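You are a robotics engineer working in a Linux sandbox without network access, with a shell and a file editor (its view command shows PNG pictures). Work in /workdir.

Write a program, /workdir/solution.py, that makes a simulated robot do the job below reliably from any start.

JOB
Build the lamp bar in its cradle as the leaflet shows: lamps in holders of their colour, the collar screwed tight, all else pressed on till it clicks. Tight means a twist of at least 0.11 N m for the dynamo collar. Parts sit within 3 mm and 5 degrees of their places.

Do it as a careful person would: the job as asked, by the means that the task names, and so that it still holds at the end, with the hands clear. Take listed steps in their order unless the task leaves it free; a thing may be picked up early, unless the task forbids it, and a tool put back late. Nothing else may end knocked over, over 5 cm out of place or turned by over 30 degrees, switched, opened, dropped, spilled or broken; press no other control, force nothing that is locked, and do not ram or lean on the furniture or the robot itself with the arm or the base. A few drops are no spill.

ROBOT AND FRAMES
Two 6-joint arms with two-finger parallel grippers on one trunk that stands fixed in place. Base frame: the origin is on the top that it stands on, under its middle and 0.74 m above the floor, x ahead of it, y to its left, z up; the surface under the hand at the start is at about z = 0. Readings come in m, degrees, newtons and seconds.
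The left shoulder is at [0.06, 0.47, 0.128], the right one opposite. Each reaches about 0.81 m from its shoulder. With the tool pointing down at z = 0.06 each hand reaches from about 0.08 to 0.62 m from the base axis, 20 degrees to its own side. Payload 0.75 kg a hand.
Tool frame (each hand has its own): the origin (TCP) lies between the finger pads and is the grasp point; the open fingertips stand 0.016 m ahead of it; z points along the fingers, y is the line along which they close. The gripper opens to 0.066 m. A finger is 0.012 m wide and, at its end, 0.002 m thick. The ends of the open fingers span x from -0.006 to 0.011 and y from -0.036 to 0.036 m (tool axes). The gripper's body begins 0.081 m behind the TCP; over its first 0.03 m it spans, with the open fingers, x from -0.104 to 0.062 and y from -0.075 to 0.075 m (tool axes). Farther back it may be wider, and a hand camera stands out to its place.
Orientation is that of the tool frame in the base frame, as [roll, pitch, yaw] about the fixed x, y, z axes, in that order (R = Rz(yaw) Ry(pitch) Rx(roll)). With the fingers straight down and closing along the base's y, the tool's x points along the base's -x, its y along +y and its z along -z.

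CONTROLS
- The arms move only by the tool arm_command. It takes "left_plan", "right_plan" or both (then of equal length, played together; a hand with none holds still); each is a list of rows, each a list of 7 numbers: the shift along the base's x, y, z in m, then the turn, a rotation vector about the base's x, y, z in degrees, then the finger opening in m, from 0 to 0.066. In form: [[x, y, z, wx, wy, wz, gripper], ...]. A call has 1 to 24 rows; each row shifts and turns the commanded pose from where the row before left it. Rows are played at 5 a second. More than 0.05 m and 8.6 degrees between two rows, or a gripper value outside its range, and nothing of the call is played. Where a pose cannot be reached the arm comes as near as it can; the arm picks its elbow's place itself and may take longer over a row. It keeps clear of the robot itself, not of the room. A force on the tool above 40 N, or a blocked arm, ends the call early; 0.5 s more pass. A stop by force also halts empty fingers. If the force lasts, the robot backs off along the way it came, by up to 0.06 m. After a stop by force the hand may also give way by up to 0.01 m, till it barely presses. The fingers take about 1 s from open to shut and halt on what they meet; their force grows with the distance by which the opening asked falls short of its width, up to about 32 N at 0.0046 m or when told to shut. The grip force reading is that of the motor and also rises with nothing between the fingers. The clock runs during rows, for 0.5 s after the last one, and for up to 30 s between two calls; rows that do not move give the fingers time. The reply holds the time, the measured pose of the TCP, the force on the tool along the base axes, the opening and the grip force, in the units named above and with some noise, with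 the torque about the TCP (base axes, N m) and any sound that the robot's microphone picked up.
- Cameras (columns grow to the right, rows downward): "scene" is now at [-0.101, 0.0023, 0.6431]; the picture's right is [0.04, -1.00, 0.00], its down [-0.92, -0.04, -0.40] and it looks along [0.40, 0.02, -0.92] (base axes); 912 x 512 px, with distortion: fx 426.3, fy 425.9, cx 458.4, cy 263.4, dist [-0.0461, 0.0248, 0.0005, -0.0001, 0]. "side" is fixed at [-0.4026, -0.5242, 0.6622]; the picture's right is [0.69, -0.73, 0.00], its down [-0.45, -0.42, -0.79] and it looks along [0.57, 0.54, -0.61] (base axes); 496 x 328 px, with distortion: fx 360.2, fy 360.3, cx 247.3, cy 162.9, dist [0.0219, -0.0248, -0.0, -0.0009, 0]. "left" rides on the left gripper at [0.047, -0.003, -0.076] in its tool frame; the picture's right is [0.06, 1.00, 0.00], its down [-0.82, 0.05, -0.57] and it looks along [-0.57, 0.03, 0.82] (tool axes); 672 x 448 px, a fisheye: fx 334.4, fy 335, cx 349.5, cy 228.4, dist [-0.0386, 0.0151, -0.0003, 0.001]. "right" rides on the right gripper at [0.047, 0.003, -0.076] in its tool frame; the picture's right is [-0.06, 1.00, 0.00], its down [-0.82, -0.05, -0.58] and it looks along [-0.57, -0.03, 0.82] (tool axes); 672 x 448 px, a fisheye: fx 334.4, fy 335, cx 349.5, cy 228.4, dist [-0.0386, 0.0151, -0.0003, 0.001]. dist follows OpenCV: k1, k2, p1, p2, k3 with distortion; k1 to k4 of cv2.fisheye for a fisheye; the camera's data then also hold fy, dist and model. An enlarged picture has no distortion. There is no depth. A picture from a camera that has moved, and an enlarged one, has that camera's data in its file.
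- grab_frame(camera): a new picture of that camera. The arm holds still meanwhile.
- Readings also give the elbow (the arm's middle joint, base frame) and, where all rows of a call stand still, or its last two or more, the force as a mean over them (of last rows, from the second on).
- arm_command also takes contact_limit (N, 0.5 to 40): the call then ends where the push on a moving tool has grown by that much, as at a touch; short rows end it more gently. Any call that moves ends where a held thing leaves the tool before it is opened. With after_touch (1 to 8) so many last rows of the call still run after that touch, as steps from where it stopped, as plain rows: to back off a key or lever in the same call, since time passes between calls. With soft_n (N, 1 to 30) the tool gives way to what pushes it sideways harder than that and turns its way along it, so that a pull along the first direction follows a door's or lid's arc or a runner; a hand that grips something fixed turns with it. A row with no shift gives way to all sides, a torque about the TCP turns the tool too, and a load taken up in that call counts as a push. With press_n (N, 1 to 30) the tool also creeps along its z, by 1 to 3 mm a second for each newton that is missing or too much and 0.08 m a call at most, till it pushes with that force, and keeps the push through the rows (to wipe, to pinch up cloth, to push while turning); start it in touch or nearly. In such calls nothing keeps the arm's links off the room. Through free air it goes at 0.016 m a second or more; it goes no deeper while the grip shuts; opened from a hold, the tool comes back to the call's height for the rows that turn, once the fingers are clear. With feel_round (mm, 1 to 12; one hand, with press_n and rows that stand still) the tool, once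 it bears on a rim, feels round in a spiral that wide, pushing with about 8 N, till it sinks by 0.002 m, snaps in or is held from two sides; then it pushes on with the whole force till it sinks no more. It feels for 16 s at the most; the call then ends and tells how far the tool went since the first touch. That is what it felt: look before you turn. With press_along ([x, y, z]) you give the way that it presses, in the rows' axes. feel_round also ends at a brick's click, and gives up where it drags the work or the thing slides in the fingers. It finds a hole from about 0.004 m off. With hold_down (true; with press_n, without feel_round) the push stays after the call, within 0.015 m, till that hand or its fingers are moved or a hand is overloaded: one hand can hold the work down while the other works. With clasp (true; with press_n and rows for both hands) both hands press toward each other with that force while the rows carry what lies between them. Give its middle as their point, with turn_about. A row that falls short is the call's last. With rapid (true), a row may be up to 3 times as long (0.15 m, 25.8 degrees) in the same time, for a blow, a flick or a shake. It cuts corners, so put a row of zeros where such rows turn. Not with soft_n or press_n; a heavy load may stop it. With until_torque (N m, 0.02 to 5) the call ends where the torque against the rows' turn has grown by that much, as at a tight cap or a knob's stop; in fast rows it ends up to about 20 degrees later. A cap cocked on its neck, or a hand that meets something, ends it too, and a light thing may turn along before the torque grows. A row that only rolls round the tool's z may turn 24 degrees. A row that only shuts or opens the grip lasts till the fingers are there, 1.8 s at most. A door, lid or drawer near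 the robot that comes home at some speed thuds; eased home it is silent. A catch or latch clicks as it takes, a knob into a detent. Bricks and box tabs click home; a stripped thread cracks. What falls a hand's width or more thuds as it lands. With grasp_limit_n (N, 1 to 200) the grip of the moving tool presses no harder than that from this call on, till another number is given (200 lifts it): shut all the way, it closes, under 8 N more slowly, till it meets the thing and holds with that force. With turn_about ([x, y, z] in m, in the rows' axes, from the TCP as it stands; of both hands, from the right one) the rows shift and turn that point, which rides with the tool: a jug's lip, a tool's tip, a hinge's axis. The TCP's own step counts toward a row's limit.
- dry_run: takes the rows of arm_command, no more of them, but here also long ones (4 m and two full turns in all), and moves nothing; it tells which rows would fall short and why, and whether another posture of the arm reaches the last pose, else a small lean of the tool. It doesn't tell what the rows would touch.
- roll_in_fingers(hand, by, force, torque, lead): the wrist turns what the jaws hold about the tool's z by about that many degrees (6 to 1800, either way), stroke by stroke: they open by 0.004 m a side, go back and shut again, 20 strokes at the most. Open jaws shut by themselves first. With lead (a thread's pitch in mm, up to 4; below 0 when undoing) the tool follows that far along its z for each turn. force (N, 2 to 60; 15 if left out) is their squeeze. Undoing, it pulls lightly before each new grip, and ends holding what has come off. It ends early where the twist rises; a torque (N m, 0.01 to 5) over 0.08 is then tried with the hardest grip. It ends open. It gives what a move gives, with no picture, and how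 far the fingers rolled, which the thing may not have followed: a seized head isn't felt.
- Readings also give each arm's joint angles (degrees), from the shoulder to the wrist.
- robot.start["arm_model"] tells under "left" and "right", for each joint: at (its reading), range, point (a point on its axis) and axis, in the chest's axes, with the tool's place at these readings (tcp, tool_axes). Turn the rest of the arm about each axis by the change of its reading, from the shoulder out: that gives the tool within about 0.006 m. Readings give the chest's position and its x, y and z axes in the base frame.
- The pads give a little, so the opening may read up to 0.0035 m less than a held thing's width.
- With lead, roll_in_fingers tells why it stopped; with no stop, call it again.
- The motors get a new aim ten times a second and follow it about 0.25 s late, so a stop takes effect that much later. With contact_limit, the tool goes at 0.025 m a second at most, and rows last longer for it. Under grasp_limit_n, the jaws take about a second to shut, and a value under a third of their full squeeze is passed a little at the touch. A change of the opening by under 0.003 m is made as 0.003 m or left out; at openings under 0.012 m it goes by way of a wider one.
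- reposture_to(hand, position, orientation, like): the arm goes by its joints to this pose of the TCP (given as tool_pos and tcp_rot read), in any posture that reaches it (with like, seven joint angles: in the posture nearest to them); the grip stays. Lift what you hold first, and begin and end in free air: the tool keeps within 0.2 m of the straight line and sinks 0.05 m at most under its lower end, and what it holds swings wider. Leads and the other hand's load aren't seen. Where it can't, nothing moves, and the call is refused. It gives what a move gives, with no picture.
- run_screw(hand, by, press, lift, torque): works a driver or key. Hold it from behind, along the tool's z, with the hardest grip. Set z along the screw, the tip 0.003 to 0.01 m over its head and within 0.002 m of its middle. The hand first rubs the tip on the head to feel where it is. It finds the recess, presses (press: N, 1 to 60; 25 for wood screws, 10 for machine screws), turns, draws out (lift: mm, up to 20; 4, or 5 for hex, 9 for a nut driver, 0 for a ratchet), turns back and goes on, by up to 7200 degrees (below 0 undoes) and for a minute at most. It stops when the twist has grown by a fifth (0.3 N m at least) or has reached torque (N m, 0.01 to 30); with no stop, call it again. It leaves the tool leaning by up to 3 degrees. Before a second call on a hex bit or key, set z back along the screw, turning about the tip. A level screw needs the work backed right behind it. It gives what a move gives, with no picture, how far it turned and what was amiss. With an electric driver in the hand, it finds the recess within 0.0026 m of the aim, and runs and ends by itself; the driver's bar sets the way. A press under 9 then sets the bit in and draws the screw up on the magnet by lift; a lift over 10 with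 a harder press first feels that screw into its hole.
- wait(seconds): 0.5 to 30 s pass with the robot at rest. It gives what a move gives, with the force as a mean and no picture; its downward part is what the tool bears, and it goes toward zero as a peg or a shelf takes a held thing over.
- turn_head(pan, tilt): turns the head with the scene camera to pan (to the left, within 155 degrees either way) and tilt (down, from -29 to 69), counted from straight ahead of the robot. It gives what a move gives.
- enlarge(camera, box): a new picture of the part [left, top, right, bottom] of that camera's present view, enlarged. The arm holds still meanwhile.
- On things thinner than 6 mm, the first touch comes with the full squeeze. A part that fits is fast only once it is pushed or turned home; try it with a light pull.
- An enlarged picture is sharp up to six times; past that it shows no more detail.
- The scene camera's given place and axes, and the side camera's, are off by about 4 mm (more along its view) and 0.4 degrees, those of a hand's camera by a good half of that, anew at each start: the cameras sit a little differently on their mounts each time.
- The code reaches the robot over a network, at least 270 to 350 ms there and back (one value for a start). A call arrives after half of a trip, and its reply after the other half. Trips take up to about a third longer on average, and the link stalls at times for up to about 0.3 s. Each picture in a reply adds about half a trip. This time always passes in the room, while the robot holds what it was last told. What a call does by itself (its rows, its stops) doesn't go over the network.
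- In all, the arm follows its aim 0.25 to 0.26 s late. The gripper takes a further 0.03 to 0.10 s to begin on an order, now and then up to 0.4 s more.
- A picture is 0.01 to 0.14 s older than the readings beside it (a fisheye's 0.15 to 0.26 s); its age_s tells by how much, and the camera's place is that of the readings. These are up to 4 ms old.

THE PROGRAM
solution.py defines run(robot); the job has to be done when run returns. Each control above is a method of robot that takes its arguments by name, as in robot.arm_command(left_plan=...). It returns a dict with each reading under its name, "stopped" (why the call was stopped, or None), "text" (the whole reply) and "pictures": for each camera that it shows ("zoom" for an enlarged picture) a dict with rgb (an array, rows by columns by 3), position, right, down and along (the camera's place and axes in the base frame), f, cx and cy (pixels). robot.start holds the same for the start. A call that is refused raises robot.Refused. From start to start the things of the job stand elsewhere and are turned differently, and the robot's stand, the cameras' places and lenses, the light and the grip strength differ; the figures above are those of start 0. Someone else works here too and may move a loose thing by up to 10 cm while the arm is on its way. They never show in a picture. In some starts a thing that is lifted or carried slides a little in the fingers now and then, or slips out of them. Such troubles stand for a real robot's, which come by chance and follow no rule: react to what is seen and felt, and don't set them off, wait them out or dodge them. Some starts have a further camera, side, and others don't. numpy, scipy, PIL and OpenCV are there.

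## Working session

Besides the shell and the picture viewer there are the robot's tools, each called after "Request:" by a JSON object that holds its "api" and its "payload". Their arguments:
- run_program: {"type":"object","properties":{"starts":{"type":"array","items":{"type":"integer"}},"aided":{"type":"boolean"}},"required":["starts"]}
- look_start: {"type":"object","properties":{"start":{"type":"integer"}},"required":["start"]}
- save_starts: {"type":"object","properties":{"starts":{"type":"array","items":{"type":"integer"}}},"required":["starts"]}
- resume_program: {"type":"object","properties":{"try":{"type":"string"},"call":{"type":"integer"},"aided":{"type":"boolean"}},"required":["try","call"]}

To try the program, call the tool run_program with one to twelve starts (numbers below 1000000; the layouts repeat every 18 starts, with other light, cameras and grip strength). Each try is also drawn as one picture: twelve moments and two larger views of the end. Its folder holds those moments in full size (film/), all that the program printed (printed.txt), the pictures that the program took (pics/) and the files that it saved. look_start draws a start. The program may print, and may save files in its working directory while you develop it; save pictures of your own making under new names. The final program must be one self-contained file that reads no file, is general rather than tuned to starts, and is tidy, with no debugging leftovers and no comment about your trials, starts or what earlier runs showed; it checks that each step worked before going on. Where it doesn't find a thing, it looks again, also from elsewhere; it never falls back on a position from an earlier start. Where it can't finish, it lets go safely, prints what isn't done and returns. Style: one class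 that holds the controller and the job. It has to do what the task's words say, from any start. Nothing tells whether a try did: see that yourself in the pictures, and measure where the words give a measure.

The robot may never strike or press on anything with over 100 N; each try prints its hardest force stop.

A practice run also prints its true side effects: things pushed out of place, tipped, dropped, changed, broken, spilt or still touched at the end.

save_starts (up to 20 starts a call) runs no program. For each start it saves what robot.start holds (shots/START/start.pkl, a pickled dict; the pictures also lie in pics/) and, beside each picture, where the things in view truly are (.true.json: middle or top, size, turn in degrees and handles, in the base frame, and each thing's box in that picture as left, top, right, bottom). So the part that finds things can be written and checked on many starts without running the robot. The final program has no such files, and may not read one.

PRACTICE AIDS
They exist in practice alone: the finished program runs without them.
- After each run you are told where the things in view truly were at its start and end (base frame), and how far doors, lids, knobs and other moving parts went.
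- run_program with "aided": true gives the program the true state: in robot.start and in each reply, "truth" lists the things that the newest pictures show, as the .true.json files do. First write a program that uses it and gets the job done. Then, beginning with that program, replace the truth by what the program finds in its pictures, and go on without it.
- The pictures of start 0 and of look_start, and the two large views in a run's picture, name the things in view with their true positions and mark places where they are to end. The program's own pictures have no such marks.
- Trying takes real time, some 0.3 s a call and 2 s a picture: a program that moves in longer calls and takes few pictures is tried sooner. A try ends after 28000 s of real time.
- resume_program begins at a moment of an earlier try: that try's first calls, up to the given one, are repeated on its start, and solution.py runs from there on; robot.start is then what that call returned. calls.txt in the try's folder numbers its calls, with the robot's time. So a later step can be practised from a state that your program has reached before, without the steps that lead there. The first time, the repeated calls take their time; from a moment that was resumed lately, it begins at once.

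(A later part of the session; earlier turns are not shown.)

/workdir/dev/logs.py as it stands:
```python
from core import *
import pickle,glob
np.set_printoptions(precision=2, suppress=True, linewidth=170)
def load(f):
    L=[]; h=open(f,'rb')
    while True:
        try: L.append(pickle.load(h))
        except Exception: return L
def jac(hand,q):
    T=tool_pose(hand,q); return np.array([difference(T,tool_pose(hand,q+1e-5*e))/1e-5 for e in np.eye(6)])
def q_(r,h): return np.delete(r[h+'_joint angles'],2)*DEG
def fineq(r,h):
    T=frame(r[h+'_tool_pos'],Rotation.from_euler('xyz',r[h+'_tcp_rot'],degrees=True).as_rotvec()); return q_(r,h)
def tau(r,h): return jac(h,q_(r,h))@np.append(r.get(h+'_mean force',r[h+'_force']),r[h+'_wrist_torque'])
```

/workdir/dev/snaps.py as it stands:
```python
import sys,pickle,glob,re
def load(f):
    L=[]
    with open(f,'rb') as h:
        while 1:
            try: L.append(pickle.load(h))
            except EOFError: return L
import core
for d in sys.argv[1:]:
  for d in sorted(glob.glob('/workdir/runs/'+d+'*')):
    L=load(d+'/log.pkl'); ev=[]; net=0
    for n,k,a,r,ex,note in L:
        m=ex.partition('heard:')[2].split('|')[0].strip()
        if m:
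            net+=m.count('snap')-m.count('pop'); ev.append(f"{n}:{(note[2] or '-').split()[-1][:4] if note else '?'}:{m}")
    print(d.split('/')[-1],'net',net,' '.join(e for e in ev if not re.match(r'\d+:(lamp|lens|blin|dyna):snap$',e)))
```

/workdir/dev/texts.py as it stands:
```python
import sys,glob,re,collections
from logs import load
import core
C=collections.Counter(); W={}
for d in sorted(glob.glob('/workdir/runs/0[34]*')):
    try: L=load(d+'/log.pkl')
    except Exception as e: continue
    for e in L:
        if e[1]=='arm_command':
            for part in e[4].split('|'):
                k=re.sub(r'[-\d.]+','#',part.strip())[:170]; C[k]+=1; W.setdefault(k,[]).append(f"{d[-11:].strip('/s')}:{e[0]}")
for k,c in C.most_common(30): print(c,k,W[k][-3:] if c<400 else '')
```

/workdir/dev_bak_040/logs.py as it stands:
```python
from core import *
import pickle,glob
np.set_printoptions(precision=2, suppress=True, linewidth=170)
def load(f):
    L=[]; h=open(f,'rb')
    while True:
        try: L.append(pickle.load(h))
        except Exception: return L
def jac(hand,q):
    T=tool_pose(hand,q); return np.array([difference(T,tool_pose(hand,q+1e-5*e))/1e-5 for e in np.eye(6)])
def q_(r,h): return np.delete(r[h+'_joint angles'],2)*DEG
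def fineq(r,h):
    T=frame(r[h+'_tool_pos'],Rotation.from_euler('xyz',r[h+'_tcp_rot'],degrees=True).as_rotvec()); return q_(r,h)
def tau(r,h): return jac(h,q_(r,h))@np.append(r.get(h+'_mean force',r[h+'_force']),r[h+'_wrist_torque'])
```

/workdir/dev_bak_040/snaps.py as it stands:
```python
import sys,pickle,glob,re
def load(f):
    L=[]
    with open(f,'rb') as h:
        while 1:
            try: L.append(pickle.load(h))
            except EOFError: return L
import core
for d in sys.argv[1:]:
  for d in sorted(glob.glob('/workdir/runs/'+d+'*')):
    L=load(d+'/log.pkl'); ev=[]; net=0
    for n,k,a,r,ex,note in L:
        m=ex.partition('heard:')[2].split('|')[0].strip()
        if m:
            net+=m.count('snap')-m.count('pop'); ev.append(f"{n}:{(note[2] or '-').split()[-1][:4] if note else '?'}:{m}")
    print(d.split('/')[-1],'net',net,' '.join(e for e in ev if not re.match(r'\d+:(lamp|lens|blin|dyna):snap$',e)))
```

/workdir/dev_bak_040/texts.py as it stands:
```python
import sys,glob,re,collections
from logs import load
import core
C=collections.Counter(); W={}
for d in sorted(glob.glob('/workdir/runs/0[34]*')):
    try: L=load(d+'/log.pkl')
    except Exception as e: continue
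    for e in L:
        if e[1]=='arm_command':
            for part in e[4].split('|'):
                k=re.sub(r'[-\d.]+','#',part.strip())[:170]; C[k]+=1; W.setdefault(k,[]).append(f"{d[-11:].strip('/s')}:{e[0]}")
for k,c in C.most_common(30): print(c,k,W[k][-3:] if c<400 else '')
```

Request:
{"api": "run_program", "payload": {"starts": [18,19,20,21,22,23,24,25], "aided": true}}

```text
start 18: the program ran to its end; ended at 1635 s after 731 calls; force stops 1, the hardest at 54 N; side effects: none; picture: runs/042_start18/film.png
truly, at the start (base frame, m): dynamo middle [0.286, -0.333, 0.012], turned -116.0 degrees; dynamo collar middle [0.322, -0.232, 0.021], turned 105.0 degrees; blinker block middle [0.218, -0.125, 0.012], turned 50.0 degrees; red lamp middle [0.377, -0.019, 0.007], turned -158.0 degrees; green lamp middle [0.383, 0.028, 0.007], turned -51.0 degrees; yellow lamp middle [0.305, 0.321, 0.013], turned 18.0 degrees; yellow lamp middle [0.38, 0.22, 0.007], turned 155.0 degrees; green lamp middle [0.319, 0.383, 0.007], turned -101.0 degrees; red lamp middle [0.24, 0.114, 0.007], turned -145.0 degrees; lamp lens middle [0.378, 0.094, 0.012], turned -107.0 degrees; lamp lens middle [0.145, 0.266, 0.012], turned 90.0 degrees; lamp lens middle [0.239, 0.441, 0.012], turned -38.0 degrees; lamp lens middle [0.256, 0.374, 0.012], turned -89.0 degrees; lamp lens middle [0.368, 0.436, 0.012], turned -124.0 degrees; lamp lens middle [0.23, 0.203, 0.012], turned 125.0 degrees; propeller middle [0.046, -0.3, 0.008], turned -71.0 degrees
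truly, at the end (base frame, m): dynamo middle [0.17, 0.036, 0.06], turned -91.0 degrees; dynamo collar middle [0.17, 0.036, 0.045], turned 138.0 degrees; blinker block middle [0.17, -0.014, 0.031], turned -90.0 degrees; red lamp middle [0.17, 0.201, 0.034], turned -26.0 degrees; green lamp middle [0.17, -0.089, 0.034], turned -121.0 degrees; yellow lamp middle [0.17, -0.049, 0.034], turned -60.0 degrees; yellow lamp middle [0.17, 0.121, 0.034], turned 119.0 degrees; green lamp middle [0.17, 0.161, 0.034], turned 122.0 degrees; red lamp middle [0.17, -0.129, 0.034], turned -134.0 degrees; lamp lens middle [0.17, -0.049, 0.039], turned -106.0 degrees; lamp lens middle [0.17, -0.089, 0.039], turned -106.0 degrees; lamp lens middle [0.17, 0.161, 0.039], turned 90.0 degrees; lamp lens middle [0.17, 0.121, 0.039], turned 106.0 degrees; lamp lens middle [0.17, 0.201, 0.039], turned 92.0 degrees; lamp lens middle [0.17, -0.129, 0.039], turned -107.0 degrees; propeller middle [0.18, 0.049, 0.076], turned 150.0 degrees
blinker: something is in the way of the blinker
lens: the lens is not where it was
The lamp bar is built.
tries 18 picks 29

start 19: the program ran to its end; ended at 1442 s after 752 calls; force stops 0; side effects: none; picture: runs/042_start19/film.png
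truly, at the start (base frame, m): dynamo middle [0.305, -0.232, 0.012], turned -177.0 degrees; dynamo collar middle [0.503, -0.215, 0.021], turned -159.0 degrees; blinker block middle [0.365, -0.398, 0.007], turned -11.0 degrees; red lamp middle [0.35, 0.367, 0.007], turned 80.0 degrees; green lamp middle [0.336, 0.118, 0.007], turned -111.0 degrees; yellow lamp middle [0.31, 0.305, 0.007], turned -173.0 degrees; yellow lamp middle [0.463, 0.016, 0.007], turned 68.0 degrees; green lamp middle [0.498, 0.165, 0.007], turned 53.0 degrees; red lamp middle [0.255, 0.278, 0.007], turned 153.0 degrees; lamp lens middle [0.341, 0.178, 0.013], turned -171.0 degrees; lamp lens middle [0.46, 0.434, 0.012], turned 120.0 degrees; lamp lens middle [0.432, 0.134, 0.018], turned -65.0 degrees; lamp lens middle [0.471, -0.128, 0.012], turned 30.0 degrees; lamp lens middle [0.225, 0.408, 0.012], turned -82.0 degrees; lamp lens middle [0.479, -0.041, 0.012], turned -107.0 degrees; propeller middle [0.291, -0.37, 0.008], turned 151.0 degrees
truly, at the end (base frame, m): dynamo middle [0.27, 0.036, 0.06], turned -90.0 degrees; dynamo collar middle [0.27, 0.036, 0.045], turned -150.0 degrees; blinker block middle [0.27, -0.014, 0.031], turned 90.0 degrees; red lamp middle [0.27, 0.201, 0.034], turned 105.0 degrees; green lamp middle [0.27, 0.161, 0.034], turned 102.0 degrees; yellow lamp middle [0.27, 0.121, 0.034], turned 115.0 degrees; yellow lamp middle [0.271, -0.048, 0.034], turned -106.0 degrees; green lamp middle [0.271, -0.088, 0.034], turned -61.0 degrees; red lamp middle [0.271, -0.129, 0.034], turned -62.0 degrees; lamp lens middle [0.27, 0.121, 0.039], turned -99.0 degrees; lamp lens middle [0.27, 0.201, 0.039], turned 120.0 degrees; lamp lens middle [0.271, -0.129, 0.039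], turned -120.0 degrees; lamp lens middle [0.271, -0.089, 0.039], turned -88.0 degrees; lamp lens middle [0.27, 0.161, 0.039], turned 105.0 degrees; lamp lens middle [0.27, -0.049, 0.039], turned -91.0 degrees; propeller middle [0.276, 0.022, 0.076], turned 30.0 degrees
dynamo: the dynamo cannot be fitted as it is held
dynamo: the dynamo is not where it was
The lamp bar is built.
tries 19 picks 26

start 20: the program ran to its end; ended at 1528 s after 770 calls; force stops 0; side effects: none; picture: runs/042_start20/film.png
truly, at the start (base frame, m): dynamo middle [0.294, -0.192, 0.012], turned -38.0 degrees; dynamo collar middle [0.471, -0.228, 0.021], turned 57.0 degrees; blinker block middle [0.312, -0.261, 0.007], turned 104.0 degrees; red lamp middle [0.488, 0.235, 0.007], turned -144.0 degrees; green lamp middle [0.227, 0.278, 0.007], turned -72.0 degrees; yellow lamp middle [0.475, 0.085, 0.007], turned -16.0 degrees; yellow lamp middle [0.204, 0.058, 0.007], turned -60.0 degrees; green lamp middle [0.451, 0.411, 0.007], turned -108.0 degrees; red lamp middle [0.374, 0.362, 0.007], turned 76.0 degrees; lamp lens middle [0.217, 0.35, 0.012], turned 91.0 degrees; lamp lens middle [0.199, 0.185, 0.012], turned -53.0 degrees; lamp lens middle [0.409, 0.279, 0.018], turned 142.0 degrees; lamp lens middle [0.535, 0.299, 0.012], turned -110.0 degrees; lamp lens middle [0.328, 0.114, 0.012], turned 173.0 degrees; lamp lens middle [0.465, -0.009, 0.012], turned 73.0 degrees; propeller middle [0.296, -0.342, 0.008], turned 17.0 degrees
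truly, at the end (base frame, m): dynamo middle [0.27, 0.036, 0.06], turned 91.0 degrees; dynamo collar middle [0.27, 0.036, 0.045], turned 92.0 degrees; blinker block middle [0.27, -0.014, 0.031], turned 90.0 degrees; red lamp middle [0.27, -0.129, 0.034], turned -73.0 degrees; green lamp middle [0.27, -0.088, 0.034], turned -137.0 degrees; yellow lamp middle [0.27, -0.049, 0.034], turned -120.0 degrees; yellow lamp middle [0.269, 0.121, 0.034], turned 91.0 degrees; green lamp middle [0.269, 0.161, 0.034], turned 104.0 degrees; red lamp middle [0.269, 0.201, 0.034], turned 103.0 degrees; lamp lens middle [0.269, 0.121, 0.039], turned 69.0 degrees; lamp lens middle [0.27, -0.089, 0.039], turned -104.0 degrees; lamp lens middle [0.269, 0.201, 0.039], turned 120.0 degrees; lamp lens middle [0.27, -0.129, 0.039], turned -120.0 degrees; lamp lens middle [0.27, -0.049, 0.039], turned -106.0 degrees; lamp lens middle [0.269, 0.161, 0.039], turned 145.0 degrees; propeller middle [0.254, 0.039, 0.076], turned -90.0 degrees
The lamp bar is built.
tries 19 picks 26

start 21: the program ran to its end; ended at 1659 s after 762 calls; force stops 0; side effects: none; picture: runs/042_start21/film.png
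truly, at the start (base frame, m): dynamo middle [0.166, -0.176, 0.012], turned -5.0 degrees; dynamo collar middle [0.354, -0.111, 0.027], turned 144.0 degrees; blinker block middle [0.442, -0.216, 0.007], turned 25.0 degrees; red lamp middle [0.419, 0.297, 0.013], turned -65.0 degrees; green lamp middle [0.475, 0.362, 0.007], turned -104.0 degrees; yellow lamp middle [0.199, -0.033, 0.007], turned 27.0 degrees; yellow lamp middle [0.207, 0.293, 0.007], turned 162.0 degrees; green lamp middle [0.479, 0.166, 0.007], turned -76.0 degrees; red lamp middle [0.271, 0.319, 0.007], turned -121.0 degrees; lamp lens middle [0.331, 0.147, 0.012], turned -18.0 degrees; lamp lens middle [0.223, 0.387, 0.012], turned 14.0 degrees; lamp lens middle [0.332, 0.293, 0.012], turned -180.0 degrees; lamp lens middle [0.506, 0.275, 0.012], turned 21.0 degrees; lamp lens middle [0.396, 0.043, 0.013], turned -83.0 degrees; lamp lens middle [0.47, 0.0, 0.012], turned 41.0 degrees; propeller middle [0.227, -0.314, 0.008], turned -87.0 degrees
truly, at the end (base frame, m): dynamo middle [0.27, 0.036, 0.06], turned -92.0 degrees; dynamo collar middle [0.27, 0.036, 0.045], turned 168.0 degrees; blinker block middle [0.27, -0.014, 0.031], turned 90.0 degrees; red lamp middle [0.27, -0.128, 0.034], turned -120.0 degrees; green lamp middle [0.27, 0.161, 0.034], turned 105.0 degrees; yellow lamp middle [0.27, -0.049, 0.034], turned -136.0 degrees; yellow lamp middle [0.27, 0.121, 0.034], turned 106.0 degrees; green lamp middle [0.27, -0.089, 0.034], turned 151.0 degrees; red lamp middle [0.27, 0.201, 0.034], turned 105.0 degrees; lamp lens middle [0.27, 0.201, 0.039], turned 106.0 degrees; lamp lens middle [0.27, 0.161, 0.039], turned 105.0 degrees; lamp lens middle [0.27, 0.121, 0.039], turned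 105.0 degrees; lamp lens middle [0.27, -0.089, 0.039], turned -105.0 degrees; lamp lens middle [0.27, -0.129, 0.039], turned 120.0 degrees; lamp lens middle [0.27, -0.049, 0.039], turned -102.0 degrees; propeller middle [0.254, 0.039, 0.076], turned -91.0 degrees
The lamp bar is built.
tries 21 picks 24

start 22: the program ran to its end; ended at 1631 s after 841 calls; force stops 0; side effects: none; picture: runs/042_start22/film.png
truly, at the start (base frame, m): dynamo middle [0.228, -0.049, 0.012], turned -159.0 degrees; dynamo collar middle [0.341, -0.136, 0.021], turned -62.0 degrees; blinker block middle [0.222, -0.381, 0.007], turned 121.0 degrees; red lamp middle [0.358, -0.068, 0.007], turned 15.0 degrees; green lamp middle [0.4, 0.321, 0.007], turned -59.0 degrees; yellow lamp middle [0.235, 0.138, 0.007], turned -47.0 degrees; yellow lamp middle [0.369, 0.184, 0.007], turned -131.0 degrees; green lamp middle [0.138, 0.282, 0.007], turned -79.0 degrees; red lamp middle [0.383, 0.114, 0.007], turned -5.0 degrees; lamp lens middle [0.348, 0.244, 0.018], turned 12.0 degrees; lamp lens middle [0.074, 0.161, 0.012], turned 118.0 degrees; lamp lens middle [0.431, 0.376, 0.012], turned 150.0 degrees; lamp lens middle [0.307, 0.057, 0.015], turned -137.0 degrees; lamp lens middle [0.224, 0.189, 0.012], turned 75.0 degrees; lamp lens middle [0.353, -0.228, 0.012], turned -174.0 degrees; propeller middle [0.225, -0.344, 0.008], turned -83.0 degrees
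truly, at the end (base frame, m): dynamo middle [0.17, 0.036, 0.06], turned 91.0 degrees; dynamo collar middle [0.17, 0.036, 0.045], turned -48.0 degrees; blinker block middle [0.17, -0.014, 0.031], turned -90.0 degrees; red lamp middle [0.171, -0.128, 0.034], turned -120.0 degrees; green lamp middle [0.171, -0.088, 0.034], turned 30.0 degrees; yellow lamp middle [0.17, 0.121, 0.034], turned -31.0 degrees; yellow lamp middle [0.171, -0.048, 0.034], turned -79.0 degrees; green lamp middle [0.17, 0.162, 0.034], turned 104.0 degrees; red lamp middle [0.17, 0.201, 0.034], turned 41.0 degrees; lamp lens middle [0.17, 0.161, 0.039], turned 91.0 degrees; lamp lens middle [0.17, 0.121, 0.039], turned 105.0 degrees; lamp lens middle [0.17, 0.201, 0.039], turned 135.0 degrees; lamp lens middle [0.17, -0.089, 0.039], turned -75.0 degrees; lamp lens middle [0.17, -0.129, 0.039], turned -16.0 degrees; lamp lens middle [0.17, -0.049, 0.039], turned -105.0 degrees; propeller middle [0.155, 0.039, 0.076], turned -90.0 degrees
dynamo: the dynamo cannot be fitted as it is held
The lamp bar is built.
tries 22 picks 25

start 23: the program ran to its end; ended at 1620 s after 836 calls; force stops 0; side effects: none; picture: runs/042_start23/film.png
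truly, at the start (base frame, m): dynamo middle [0.37, 0.06, 0.012], turned 73.0 degrees; dynamo collar middle [0.438, -0.164, 0.024], turned 157.0 degrees; blinker block middle [0.335, -0.113, 0.009], turned 89.0 degrees; red lamp middle [0.348, 0.355, 0.007], turned 29.0 degrees; green lamp middle [0.326, 0.112, 0.007], turned 121.0 degrees; yellow lamp middle [0.482, 0.103, 0.007], turned -54.0 degrees; yellow lamp middle [0.4, 0.119, 0.013], turned -32.0 degrees; green lamp middle [0.563, 0.303, 0.007], turned 20.0 degrees; red lamp middle [0.292, 0.359, 0.007], turned 9.0 degrees; lamp lens middle [0.191, -0.032, 0.012], turned -138.0 degrees; lamp lens middle [0.208, 0.156, 0.012], turned 98.0 degrees; lamp lens middle [0.473, 0.363, 0.012], turned -18.0 degrees; lamp lens middle [0.468, 0.033, 0.012], turned -115.0 degrees; lamp lens middle [0.476, 0.167, 0.012], turned -96.0 degrees; lamp lens middle [0.324, 0.196, 0.012], turned 87.0 degrees; propeller middle [0.25, -0.358, 0.008], turned -100.0 degrees
truly, at the end (base frame, m): dynamo middle [0.27, 0.036, 0.06], turned 89.0 degrees; dynamo collar middle [0.27, 0.036, 0.045], turned -148.0 degrees; blinker block middle [0.27, -0.014, 0.031], turned 90.0 degrees; red lamp middle [0.271, -0.128, 0.034], turned -121.0 degrees; green lamp middle [0.271, -0.089, 0.034], turned -92.0 degrees; yellow lamp middle [0.27, 0.121, 0.034], turned 70.0 degrees; yellow lamp middle [0.271, -0.049, 0.034], turned -120.0 degrees; green lamp middle [0.27, 0.161, 0.034], turned 148.0 degrees; red lamp middle [0.27, 0.201, 0.034], turned 107.0 degrees; lamp lens middle [0.27, 0.201, 0.039], turned 131.0 degrees; lamp lens middle [0.27, 0.161, 0.039], turned 90.0 degrees; lamp lens middle [0.27, 0.121, 0.039], turned 165.0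 degrees; lamp lens middle [0.27, -0.049, 0.039], turned -76.0 degrees; lamp lens middle [0.271, -0.089, 0.039], turned -90.0 degrees; lamp lens middle [0.271, -0.129, 0.039], turned -151.0 degrees; propeller middle [0.28, 0.049, 0.076], turned 150.0 degrees
The lamp bar is built.
tries 23 picks 25

start 24: the program ran to its end; ended at 1911 s after 941 calls; force stops 0; side effects: none; picture: runs/042_start24/film.png
truly, at the start (base frame, m): dynamo middle [0.298, -0.121, 0.012], turned -91.0 degrees; dynamo collar middle [0.315, -0.043, 0.021], turned -93.0 degrees; blinker block middle [0.19, -0.257, 0.007], turned 90.0 degrees; red lamp middle [0.335, 0.024, 0.007], turned -162.0 degrees; green lamp middle [0.205, 0.357, 0.007], turned 167.0 degrees; yellow lamp middle [0.328, 0.153, 0.007], turned -135.0 degrees; yellow lamp middle [0.116, 0.331, 0.007], turned -15.0 degrees; green lamp middle [0.322, 0.326, 0.007], turned -166.0 degrees; red lamp middle [0.103, 0.224, 0.007], turned 126.0 degrees; lamp lens middle [0.165, 0.236, 0.012], turned 164.0 degrees; lamp lens middle [0.029, 0.309, 0.012], turned -59.0 degrees; lamp lens middle [0.168, 0.198, 0.013], turned 140.0 degrees; lamp lens middle [0.174, 0.111, 0.012], turned 140.0 degrees; lamp lens middle [0.418, 0.283, 0.012], turned -61.0 degrees; lamp lens middle [0.285, 0.255, 0.018], turned -76.0 degrees; propeller middle [0.308, -0.344, 0.008], turned -113.0 degrees
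truly, at the end (base frame, m): dynamo middle [0.12, -0.014, 0.06], turned -87.0 degrees; dynamo collar middle [0.12, -0.014, 0.045], turned -61.0 degrees; blinker block middle [0.121, -0.064, 0.031], turned -90.0 degrees; red lamp middle [0.121, -0.179, 0.034], turned 28.0 degrees; green lamp middle [0.12, 0.111, 0.034], turned 103.0 degrees; yellow lamp middle [0.121, -0.099, 0.034], turned -151.0 degrees; yellow lamp middle [0.12, 0.071, 0.034], turned 104.0 degrees; green lamp middle [0.121, -0.139, 0.034], turned 152.0 degrees; red lamp middle [0.12, 0.151, 0.034], turned 146.0 degrees; lamp lens middle [0.12, 0.111, 0.039], turned 89.0 degrees; lamp lens middle [0.12, 0.151, 0.039], turned 102.0 degrees; lamp lens middle [0.12, 0.071, 0.039], turned 105.0 degrees; lamp lens middle [0.121, -0.179, 0.039], turned -120.0 degrees; lamp lens middle [0.121, -0.139, 0.039], turned -91.0 degrees; lamp lens middle [0.121, -0.099, 0.039], turned -106.0 degrees; propeller middle [0.127, -0.029, 0.076], turned 32.0 degrees
dynamo: the dynamo cannot be fitted as it is held
red lamp: the red lamp slipped out of the fingers
green lamp: no clear way for the arm
The lamp bar is built.
tries 19 picks 28

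start 25: the program ran to its end; ended at 1467 s after 698 calls; force stops 0; side effects: none; picture: runs/042_start25/film.png
truly, at the start (base frame, m): dynamo middle [0.461, -0.148, 0.012], turned 136.0 degrees; dynamo collar middle [0.303, -0.226, 0.021], turned 2.0 degrees; blinker block middle [0.4, -0.219, 0.007], turned 53.0 degrees; red lamp middle [0.436, 0.295, 0.013], turned 137.0 degrees; green lamp middle [0.406, 0.238, 0.013], turned 152.0 degrees; yellow lamp middle [0.186, -0.213, 0.007], turned -14.0 degrees; yellow lamp middle [0.323, 0.121, 0.007], turned -41.0 degrees; green lamp middle [0.463, -0.003, 0.007], turned -152.0 degrees; red lamp middle [0.476, 0.184, 0.007], turned 109.0 degrees; lamp lens middle [0.321, 0.088, 0.012], turned -84.0 degrees; lamp lens middle [0.298, 0.327, 0.012], turned -17.0 degrees; lamp lens middle [0.322, 0.265, 0.012], turned 110.0 degrees; lamp lens middle [0.332, 0.393, 0.012], turned -114.0 degrees; lamp lens middle [0.507, 0.251, 0.013], turned 179.0 degrees; lamp lens middle [0.483, 0.364, 0.012], turned -162.0 degrees; propeller middle [0.221, -0.377, 0.008], turned 45.0 degrees
truly, at the end (base frame, m): dynamo middle [0.27, 0.036, 0.06], turned -90.0 degrees; dynamo collar middle [0.27, 0.036, 0.045], turned 28.0 degrees; blinker block middle [0.27, -0.014, 0.031], turned 90.0 degrees; red lamp middle [0.27, -0.128, 0.034], turned -89.0 degrees; green lamp middle [0.269, 0.161, 0.034], turned 110.0 degrees; yellow lamp middle [0.27, 0.121, 0.034], turned -163.0 degrees; yellow lamp middle [0.27, -0.049, 0.034], turned -105.0 degrees; green lamp middle [0.27, -0.088, 0.034], turned -45.0 degrees; red lamp middle [0.269, 0.201, 0.034], turned 108.0 degrees; lamp lens middle [0.27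, -0.129, 0.039], turned -120.0 degrees; lamp lens middle [0.269, 0.161, 0.039], turned 106.0 degrees; lamp lens middle [0.27, 0.121, 0.039], turned 105.0 degrees; lamp lens middle [0.269, 0.201, 0.039], turned 120.0 degrees; lamp lens middle [0.27, -0.089, 0.039], turned 178.0 degrees; lamp lens middle [0.27, -0.049, 0.039], turned -15.0 degrees; propeller middle [0.276, 0.022, 0.076], turned 30.0 degrees
yellow lamp: the yellow lamp is not where it was
The lamp bar is built.
tries 17 picks 27
```

```bash
cd /workdir/dev; export OMP_NUM_THREADS=1; python snaps.py 042; python texts.py | tail -12 | cut -c1-220; cd ../runs; for d in 042*; do echo $d $(grep rolled $d/trace.txt | awk '{printf "%s%s ", $3, ($4=="None"?"":"T")}'); done
```

```text
042_start18 net 16 697:prop:snap 721:cap:snap 722:cap:pop 723:cap:snap
042_start19 net 16 716:prop:pop 717:prop:snap 721:prop:snap 742:cap:pop 745:cap:snap 746:cap:snap
042_start20 net 16 715:prop:snap 764:cap:snap
042_start21 net 16 710:prop:snap 756:cap:snap
042_start22 net 16 808:prop:snap 833:cap:pop 835:cap:snap, snap
042_start23 net 16 801:prop:snap 830:cap:snap
042_start24 net 16 878:prop:snap 922:cap:pop 926:cap:snap 931:cap:snap 932:cap:pop 933:cap:snap
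042_start25 net 16 669:prop:snap 692:cap:snap
19 heard: pop ['042_start22:833', '042_start24:922', '042_start24:932']
14 left hand out of reach, approached as far as the arm can: row # (row #: the arm can't take that pose from this posture; short by # m and # degrees) ['032_start5:264', '039_start10:450', '040_start17:460']
13 stopped in row # (left hand): the force on the tool passed its limit at # N (the readings are from after the stop); the commanded pose is now the measured one ['034_start0:811', '040_start15:283', '040_start15:285']
9 left hand out of reach, approached as far as the arm can: row # (row #: the arm would meet the robot's body; short by # m and # degrees) ['035_start2:401', '035_start2:502', '042_start20:411']
6 right hand out of reach, approached as far as the arm can: row # (row #: the arm can't take that pose from this posture; short by # m and # degrees) ['032_start0:607', '032_start3:465', '039_start9:575']
6 right hand out of reach, approached as far as the arm can: row # (row #: joint # at its end (# is at the shoulder); short by # m and # degrees) ['039_start9:117', '040_start15:117', '040_start16:158']
6 stopped in row # (right hand): the force on the tool passed its limit at # N (the readings are from after the stop); the commanded pose is now the measured one ['041_start16:806', '041_start16:909', '042_start18:185']
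5 right hand out of reach, approached as far as the arm can: row # (row #: the arm would meet the robot's body; short by # m and # degrees) ['040_start16:688', '040_start16:690', '042_start22:184']
3 heard: thud ['031_start0:76', '035_start1:390', '040_start14:71']
2 stopped in row # (left hand): the held thing left the tool; the commanded pose is now the measured one ['031_start0:434', '040_start14:71']
2 stopped in row # (right hand): the held thing left the tool; the commanded pose is now the measured one ['040_start13:68', '040_start13:89']
1 heard: snap, snap ['042_start22:835']
042_start18 376.0 414.0 306.0T 5.0T
042_start19 527.0 556.0T 13.0T
042_start20 493.0T 580.0T 0.0T
042_start21 396.0 396.0 299.0T 0.0T
042_start22 347.0 543.0 182.0T 8.0T
042_start23 423.0 664.0T 6.0T
042_start24 601.0 480.0 13.0T
042_start25 660.0 446.0T 8.0T
```

```bash
cd /workdir/runs; grep -B14 -A6 "^blinker: some" 042_start18/trace.txt | cut -c1-150; for s in 19 22 24; do echo == $s; grep -B16 "^dynamo: the dynamo cannot" 042_start$s/trace.txt | cut -c1-150; done
```

```text
  #29 sight right blinker [ 2.  -0.8 -0.5 -1.1 23.4 17. ] 1.61
  584 == blinker [ 217.  -124.2   12.3] right 4.154 lean 90 cam top 16 endwise [  13.2 -171.3    8.9]
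  #30 sight right blinker [ -0.8   1.4  -0.2 -19.   15.5   4.1] 1.79
  596 lower 12.0 [-0.8 -1.3 -0.2] [-2.4 -6.2  0.3]
  597 lower 12.0 [0.4 0.3 0.6] [0.2 1.1 1.7]
  598 down [-0.8 -0.  -0. ] [1.5 0.8 3.4]
  601 shut 26.0 [ 2.6 -2.4 -1.6]
  607 lower 6.0 [ 0.1 -0.1 -0.4] [0.7 0.1 2.1]
  608 bear 1 11.597 [-0.2 -0.8 -1.2 -0.3 -0.1  0.2] [0.4 0.6 1.8] 26.0 0
  609 bear 1 9.422 [-0.1  0.3  1.8  0.  -0.1  0. ] [-0.6 -3.2 10. ] 25.7 0
  610 bear 1 9.449 [-0.   1.1  2.5  0.2 -0.2  0.3] [-1.  -2.1  9.5] 25.7 0
  614 == blinker [  13.2 -170.2    8.9] right 1.129 lean 52 cam side 16  False
  #31 sight right blinker [  0.7   0.5  -2.3 -55.7  70.7   0.2] 1.77
  626 lower 12.0 [  3.5  -3.  -31. ] [-0.4 -0.3  4.3]
blinker: something is in the way of the blinker
  633 board [44.8 16.2 16.9 15.3 18.1]
  #32 inseat scene blinker [-0.2  0.7 -2.1 -1.8 -2.8  0. ] 0.82
  #33 found scene blinker [0. 0. 0. 0. 0. 0.] 1.76 [  10.93 -170.72    6.64]
  633 == blinker [  10.9 -170.7    6.6] right 2.055 lean 60 cam side 16  False
  #34 sight right blinker [ 1.   0.2  0.2 -0.1 -0.  -0.4] 1.83
  650 lower 12.0 [-0.3 -1.1 -0.4] [0.7 0.1 1.7]
== 19
  86 camera [13.1  1.8  3.  -2.4 -1.1  2.3] 0.6
  89 camera [-3.2 -0.1 -0.3  0.  -0.1  0.2] 0.56
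  94 camera [ 0.8 -0.5  1.4  0.1 -0.2 -0. ] 0.647
  100 camera [ 2.4 -1.8  0.3 -0.1  0.1  0.1] 0.56
  105 camera [-3.1 -1.  -1.5  0.   0.5  0.3] 0.654
  112 camera [ 0.5  0.1 -0.7 -0.   0.2  0. ] 0.56
  123 camera [-1.  -1.1 -0.6  0.   0.2 -0. ] 0.513
CHECKPOINT s00 57
  cpu 36
  131 == dynamo [ 334.9 -226.4   12.1] right 1.529 lean 60 cam top 16  False
  #17 sight right dynamo [ 1.4  0.4  1.1  5.   0.4 -0.5] 1.28
  144 lower 12.0 [-1.1  0.5 -1.1] [ 1.3 -0.1  2.6]
  145 down [-0.2  0.4  0.3] [0.9 0.8 2.5]
  148 shut 23.0 [0.2 0.3 0.4]
  #18 pins scene dynamo [  0.    0.    0.  -25.6  40.8  36.7] -60.5 0.98
  155 bring inf [ 56.2  25.7 110.8 108.8  33.3  46.4]
dynamo: the dynamo cannot be fitted as it is held
== 22
  100 camera [-3.1 -0.6 -0.9  1.5  0.2  2.6] 0.621
  104 camera [-0.1  1.1 -0.6  0.1  0.1  0.3] 0.588
  108 camera [-0.7  0.3  1.9 -0.2 -0.4 -0. ] 0.624
  114 camera [ 1.4  1.4  0.5  0.5 -0.2 -0.1] 0.649
  119 camera [-0.9  0.4 -0.4 -0.   0.3  0.2] 0.596
  127 camera [ 0.1 -0.9 -0.7 -0.3  0.1 -0.2] 0.547
  137 camera [-0.2  0.9 -0.5  0.1  0.2 -0. ] 0.535
CHECKPOINT s00 62
  cpu 44
  146 == dynamo [222.  -25.9  11.9] right 2.079 lean 60 cam side 9  False
  #19 sight right dynamo [  1.3   1.1   0.5 -13.4  50.3  -1.4] 1.44
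  161 lower 12.0 [-1.3 -0.4  1.7] [-0.8  1.   1.5]
  162 down [-0.1 -0.4 -0.4] [-0.2  1.2  2. ]
  164 shut 22.9 [-0.3  0.9  0.1]
  #20 pins scene dynamo [  0.    0.    0.  -33.   31.2  22.8] -50.75 0.97
  168 bring inf [ 97.   27.6 105.3  95.  -52.  -57.2]
dynamo: the dynamo cannot be fitted as it is held
== 24
  74 camera [ 0.8  4.   2.4 -1.  -1.  -1.1] 0.637
  79 camera [-0.2 -1.2 -3.4  0.4  0.4  0.3] 0.616
  87 camera [-1.9 -1.2 -0.2 -0.4  0.1  0.2] 0.675
  92 camera [-2.7  0.1  0.1 -0.3  0.2  0.4] 0.586
  100 camera [-1.7 -3.  -0.7 -0.6  0.4 -0. ] 0.611
  110 camera [-1.5  0.4 -1.5 -0.1  0.2  0.1] 0.571
CHECKPOINT s00 53
  cpu 40
  119 == dynamo [ 272.3 -119.4   12.1] right 2.499 lean 60 cam top 9  False
  #17 sight right dynamo [  2.7  -1.2   0.3 -19.2  -1.5  -1. ] 1.23
  142 lower 12.0 [1.3 1.6 0.7] [0.7 1.2 1.6]
  143 lower 12.0 [-0.3  0.5  0.8] [-3.5 -3.7  1.3]
  144 down [-0.1 -0.5 -0.1] [-4.7 -3.6  1.3]
  147 shut 23.0 [-0.1 -0.7 -0. ]
  #18 pins scene dynamo [ 0.   0.   0.  12.2 -0.4 -6.8] 14.0 0.99
  151 bring inf [  90.1   11.7  135.4 -138.9   32.1  -24.8]
dynamo: the dynamo cannot be fitted as it is held
```

```bash
cd /workdir/dev; cat st.py; export OMP_NUM_THREADS=1; python st.py 042_start{18,19,20,21,22,23,24,25} 2>&1 | cut -c1-170 | head -20
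```

```text
from an import *
import re
# per try: kind, hand, reach, outcome, true tilt and offset when lined up
rows=[]
for d in sys.argv[1:]:
    R=Run(d); lines=open(R.d+'/trace.txt').read().split('\n'); kind=None
    clock={n:e[3]['clock'] for n,e in R.L.items() if 'clock' in e[3]}
    holds=list(R.views('hold')); 
    def at(t): return min(clock,key=lambda n:abs(clock[n]-t)-1e-6*n)
    i=0
    for i,l in enumerate(lines):
        w=l.split()
        if len(w)>2 and w[1]=='==':
            kind=l.split('== ')[1].split(' [')[0]; hand='left' if ' left ' in l else 'right'; lean=re.search(r'lean (\d+) cam (\w+)',l).groups()
        if len(w)>2 and w[1]=='try':
            j=i+1; low=[]; bear=[]
            while lines[j].split()[1:2] in (['lower'],['bear']):
                (low if 'lower' in lines[j] else bear).append(lines[j].split()); j+=1
            ok='seated' in lines[j]; n=at(float(low[-1][0])); T=R.tool(n,hand); q=R.b.joints(hand)/DEG
            p,t=R.truth(n,kind,T[:3,3])
            seats=[centre(kind,R.bar@frame((0,y*MM,z*MM))) for s in STEPS for k,y,z in s if k==kind]
            off=(p-min(seats,key=lambda s:norm(s-p)))*1000 if p is not None else np.full(3,np.nan)
            print(d[-9:],f'{kind:11s}',hand[0],lean[0],lean[1][0],'r%3d'%(norm(T[:2,3]-SHOULDER[hand][:2])*1000),'q3 %3d'%q[2],'low',len(low),'bear',len(bear),'F',bear[-1][2] if bear else '-', 'off',off[:2].round(1),'tilt',t and t['tilt'],'ok' if ok else 'FAIL')
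2_start18 dynamo      r 60 s r509 q3 123 low 1 bear 5 F 17 off [ 1. -0.] tilt 0 FAIL
2_start18 collar      r 0 s r516 q3  66 low 9 bear 3 F 1 off [ 1. -0.] tilt 0 ok
2_start18 blinker     r 60 s r468 q3  65 low 2 bear 4 F 12 off [-0. -0.] tilt 0 ok
2_start18 yellow lamp l 60 s r362 q3 155 low 1 bear 5 F 12 off [-0. -1.] tilt 0 ok
2_start18 green lamp  l 60 s r324 q3 162 low 2 bear 4 F 7 off [-1. -1.] tilt 1 ok
2_start18 red lamp    l 60 s r301 q3 105 low 3 bear 5 F 12 off [ 1. -0.] tilt 1 ok
2_start18 yellow lamp r 60 s r423 q3 142 low 1 bear 5 F 7 off [-0. -0.] tilt 1 ok
2_start18 green lamp  r 60 s r384 q3 150 low 3 bear 6 F 12 off [-0. -0.] tilt 1 ok
2_start18 red lamp    l 60 s r610 q3  49 low 2 bear 6 F 7 off [ 1. -0.] tilt 1 ok
2_start18 lens        l 52 s r366 q3 150 low 5 bear 4 F 8 off [-1. -1.] tilt 1 FAIL
2_start18 lens        l 52 s r365 q3 153 low 2 bear 7 F 12 off [-0. -1.] tilt 0 ok
2_start18 lens        l 60 s r327 q3 158 low 4 bear 5 F 12 off [-0. -1.] tilt 0 ok
2_start18 lens        l 52 s r291 q3 160 low 2 bear 5 F 7 off [-0. -1.] tilt 0 ok
2_start18 lens        r 52 s r424 q3 137 low 5 bear 6 F 12 off [-0. -0.] tilt 1 ok
2_start18 lens        r 52 s r386 q3 145 low 7 bear 5 F 12 off [-1. -0.] tilt 1 ok
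2_start18 lens        r 60 s r349 q3 156 low 3 bear 4 F 7 off [ 1. -0.] tilt 2 ok
2_start18 propeller   r 45 t r512 q3  76 low 1 bear 12 F 23 off [11.  12.9] tilt 0 ok
2_start18 cap         r 60 s r507 q3 120 low 1 bear 6 F 17 off [nan nan] tilt None FAIL
2_start19 dynamo      r 52 t r548 q3  64 low 1 bear 6 F 12 off [ 1. -0.] tilt 1 ok
2_start19 collar      r 0 t r553 q3  48 low 8 bear 3 F 4 off [ 1. -0.] tilt 0 ok
```

```bash
cd /workdir/runs; for d in 039* 040* 042*; do awk -v d=$d '/ == /{k=$3; if($4=="lamp")k=substr($3,1,1)"lamp"} / try /{t++} / ease /{e++} /withdraw/{w++} / seated /{if(t>1||e>0)s=s" "k":t"t"e"e; t=0;e=0} END{print d,s}' $d/trace.txt; done
```

```text
039_start10  glamp:t1e1
039_start11  blinker:t3e0 lens:t2e0 lens:t2e0
039_start8  rlamp:t2e3
039_start9  glamp:t2e0 cap:t2e0
040_start12  lens:t4e1 lens:t1e1
040_start13  cap:t1e1
040_start14  lens:t1e1 cap:t2e0
040_start15  ylamp:t2e1 glamp:t1e2 glamp:t1e4 lens:t2e0 lens:t2e0
040_start16  rlamp:t1e1 cap:t1e1
040_start17  rlamp:t1e4 rlamp:t1e1 lens:t2e0
042_start18  dynamo:t1e1 lens:t2e0 cap:t1e1
042_start19  rlamp:t1e1 lens:t2e0 lens:t2e0
042_start20  lens:t2e0 lens:t2e0
042_start21  lens:t2e0 lens:t2e0 lens:t2e0 cap:t2e0
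042_start22  lens:t2e0 lens:t4e0 lens:t2e0
042_start23  blinker:t2e0 ylamp:t2e0 lens:t4e0 lens:t2e1
042_start24  glamp:t1e1 rlamp:t2e4 ylamp:t1e1 glamp:t1e2 rlamp:t1e1 lens:t1e1 lens:t2e0 cap:t1e1
042_start25 
```

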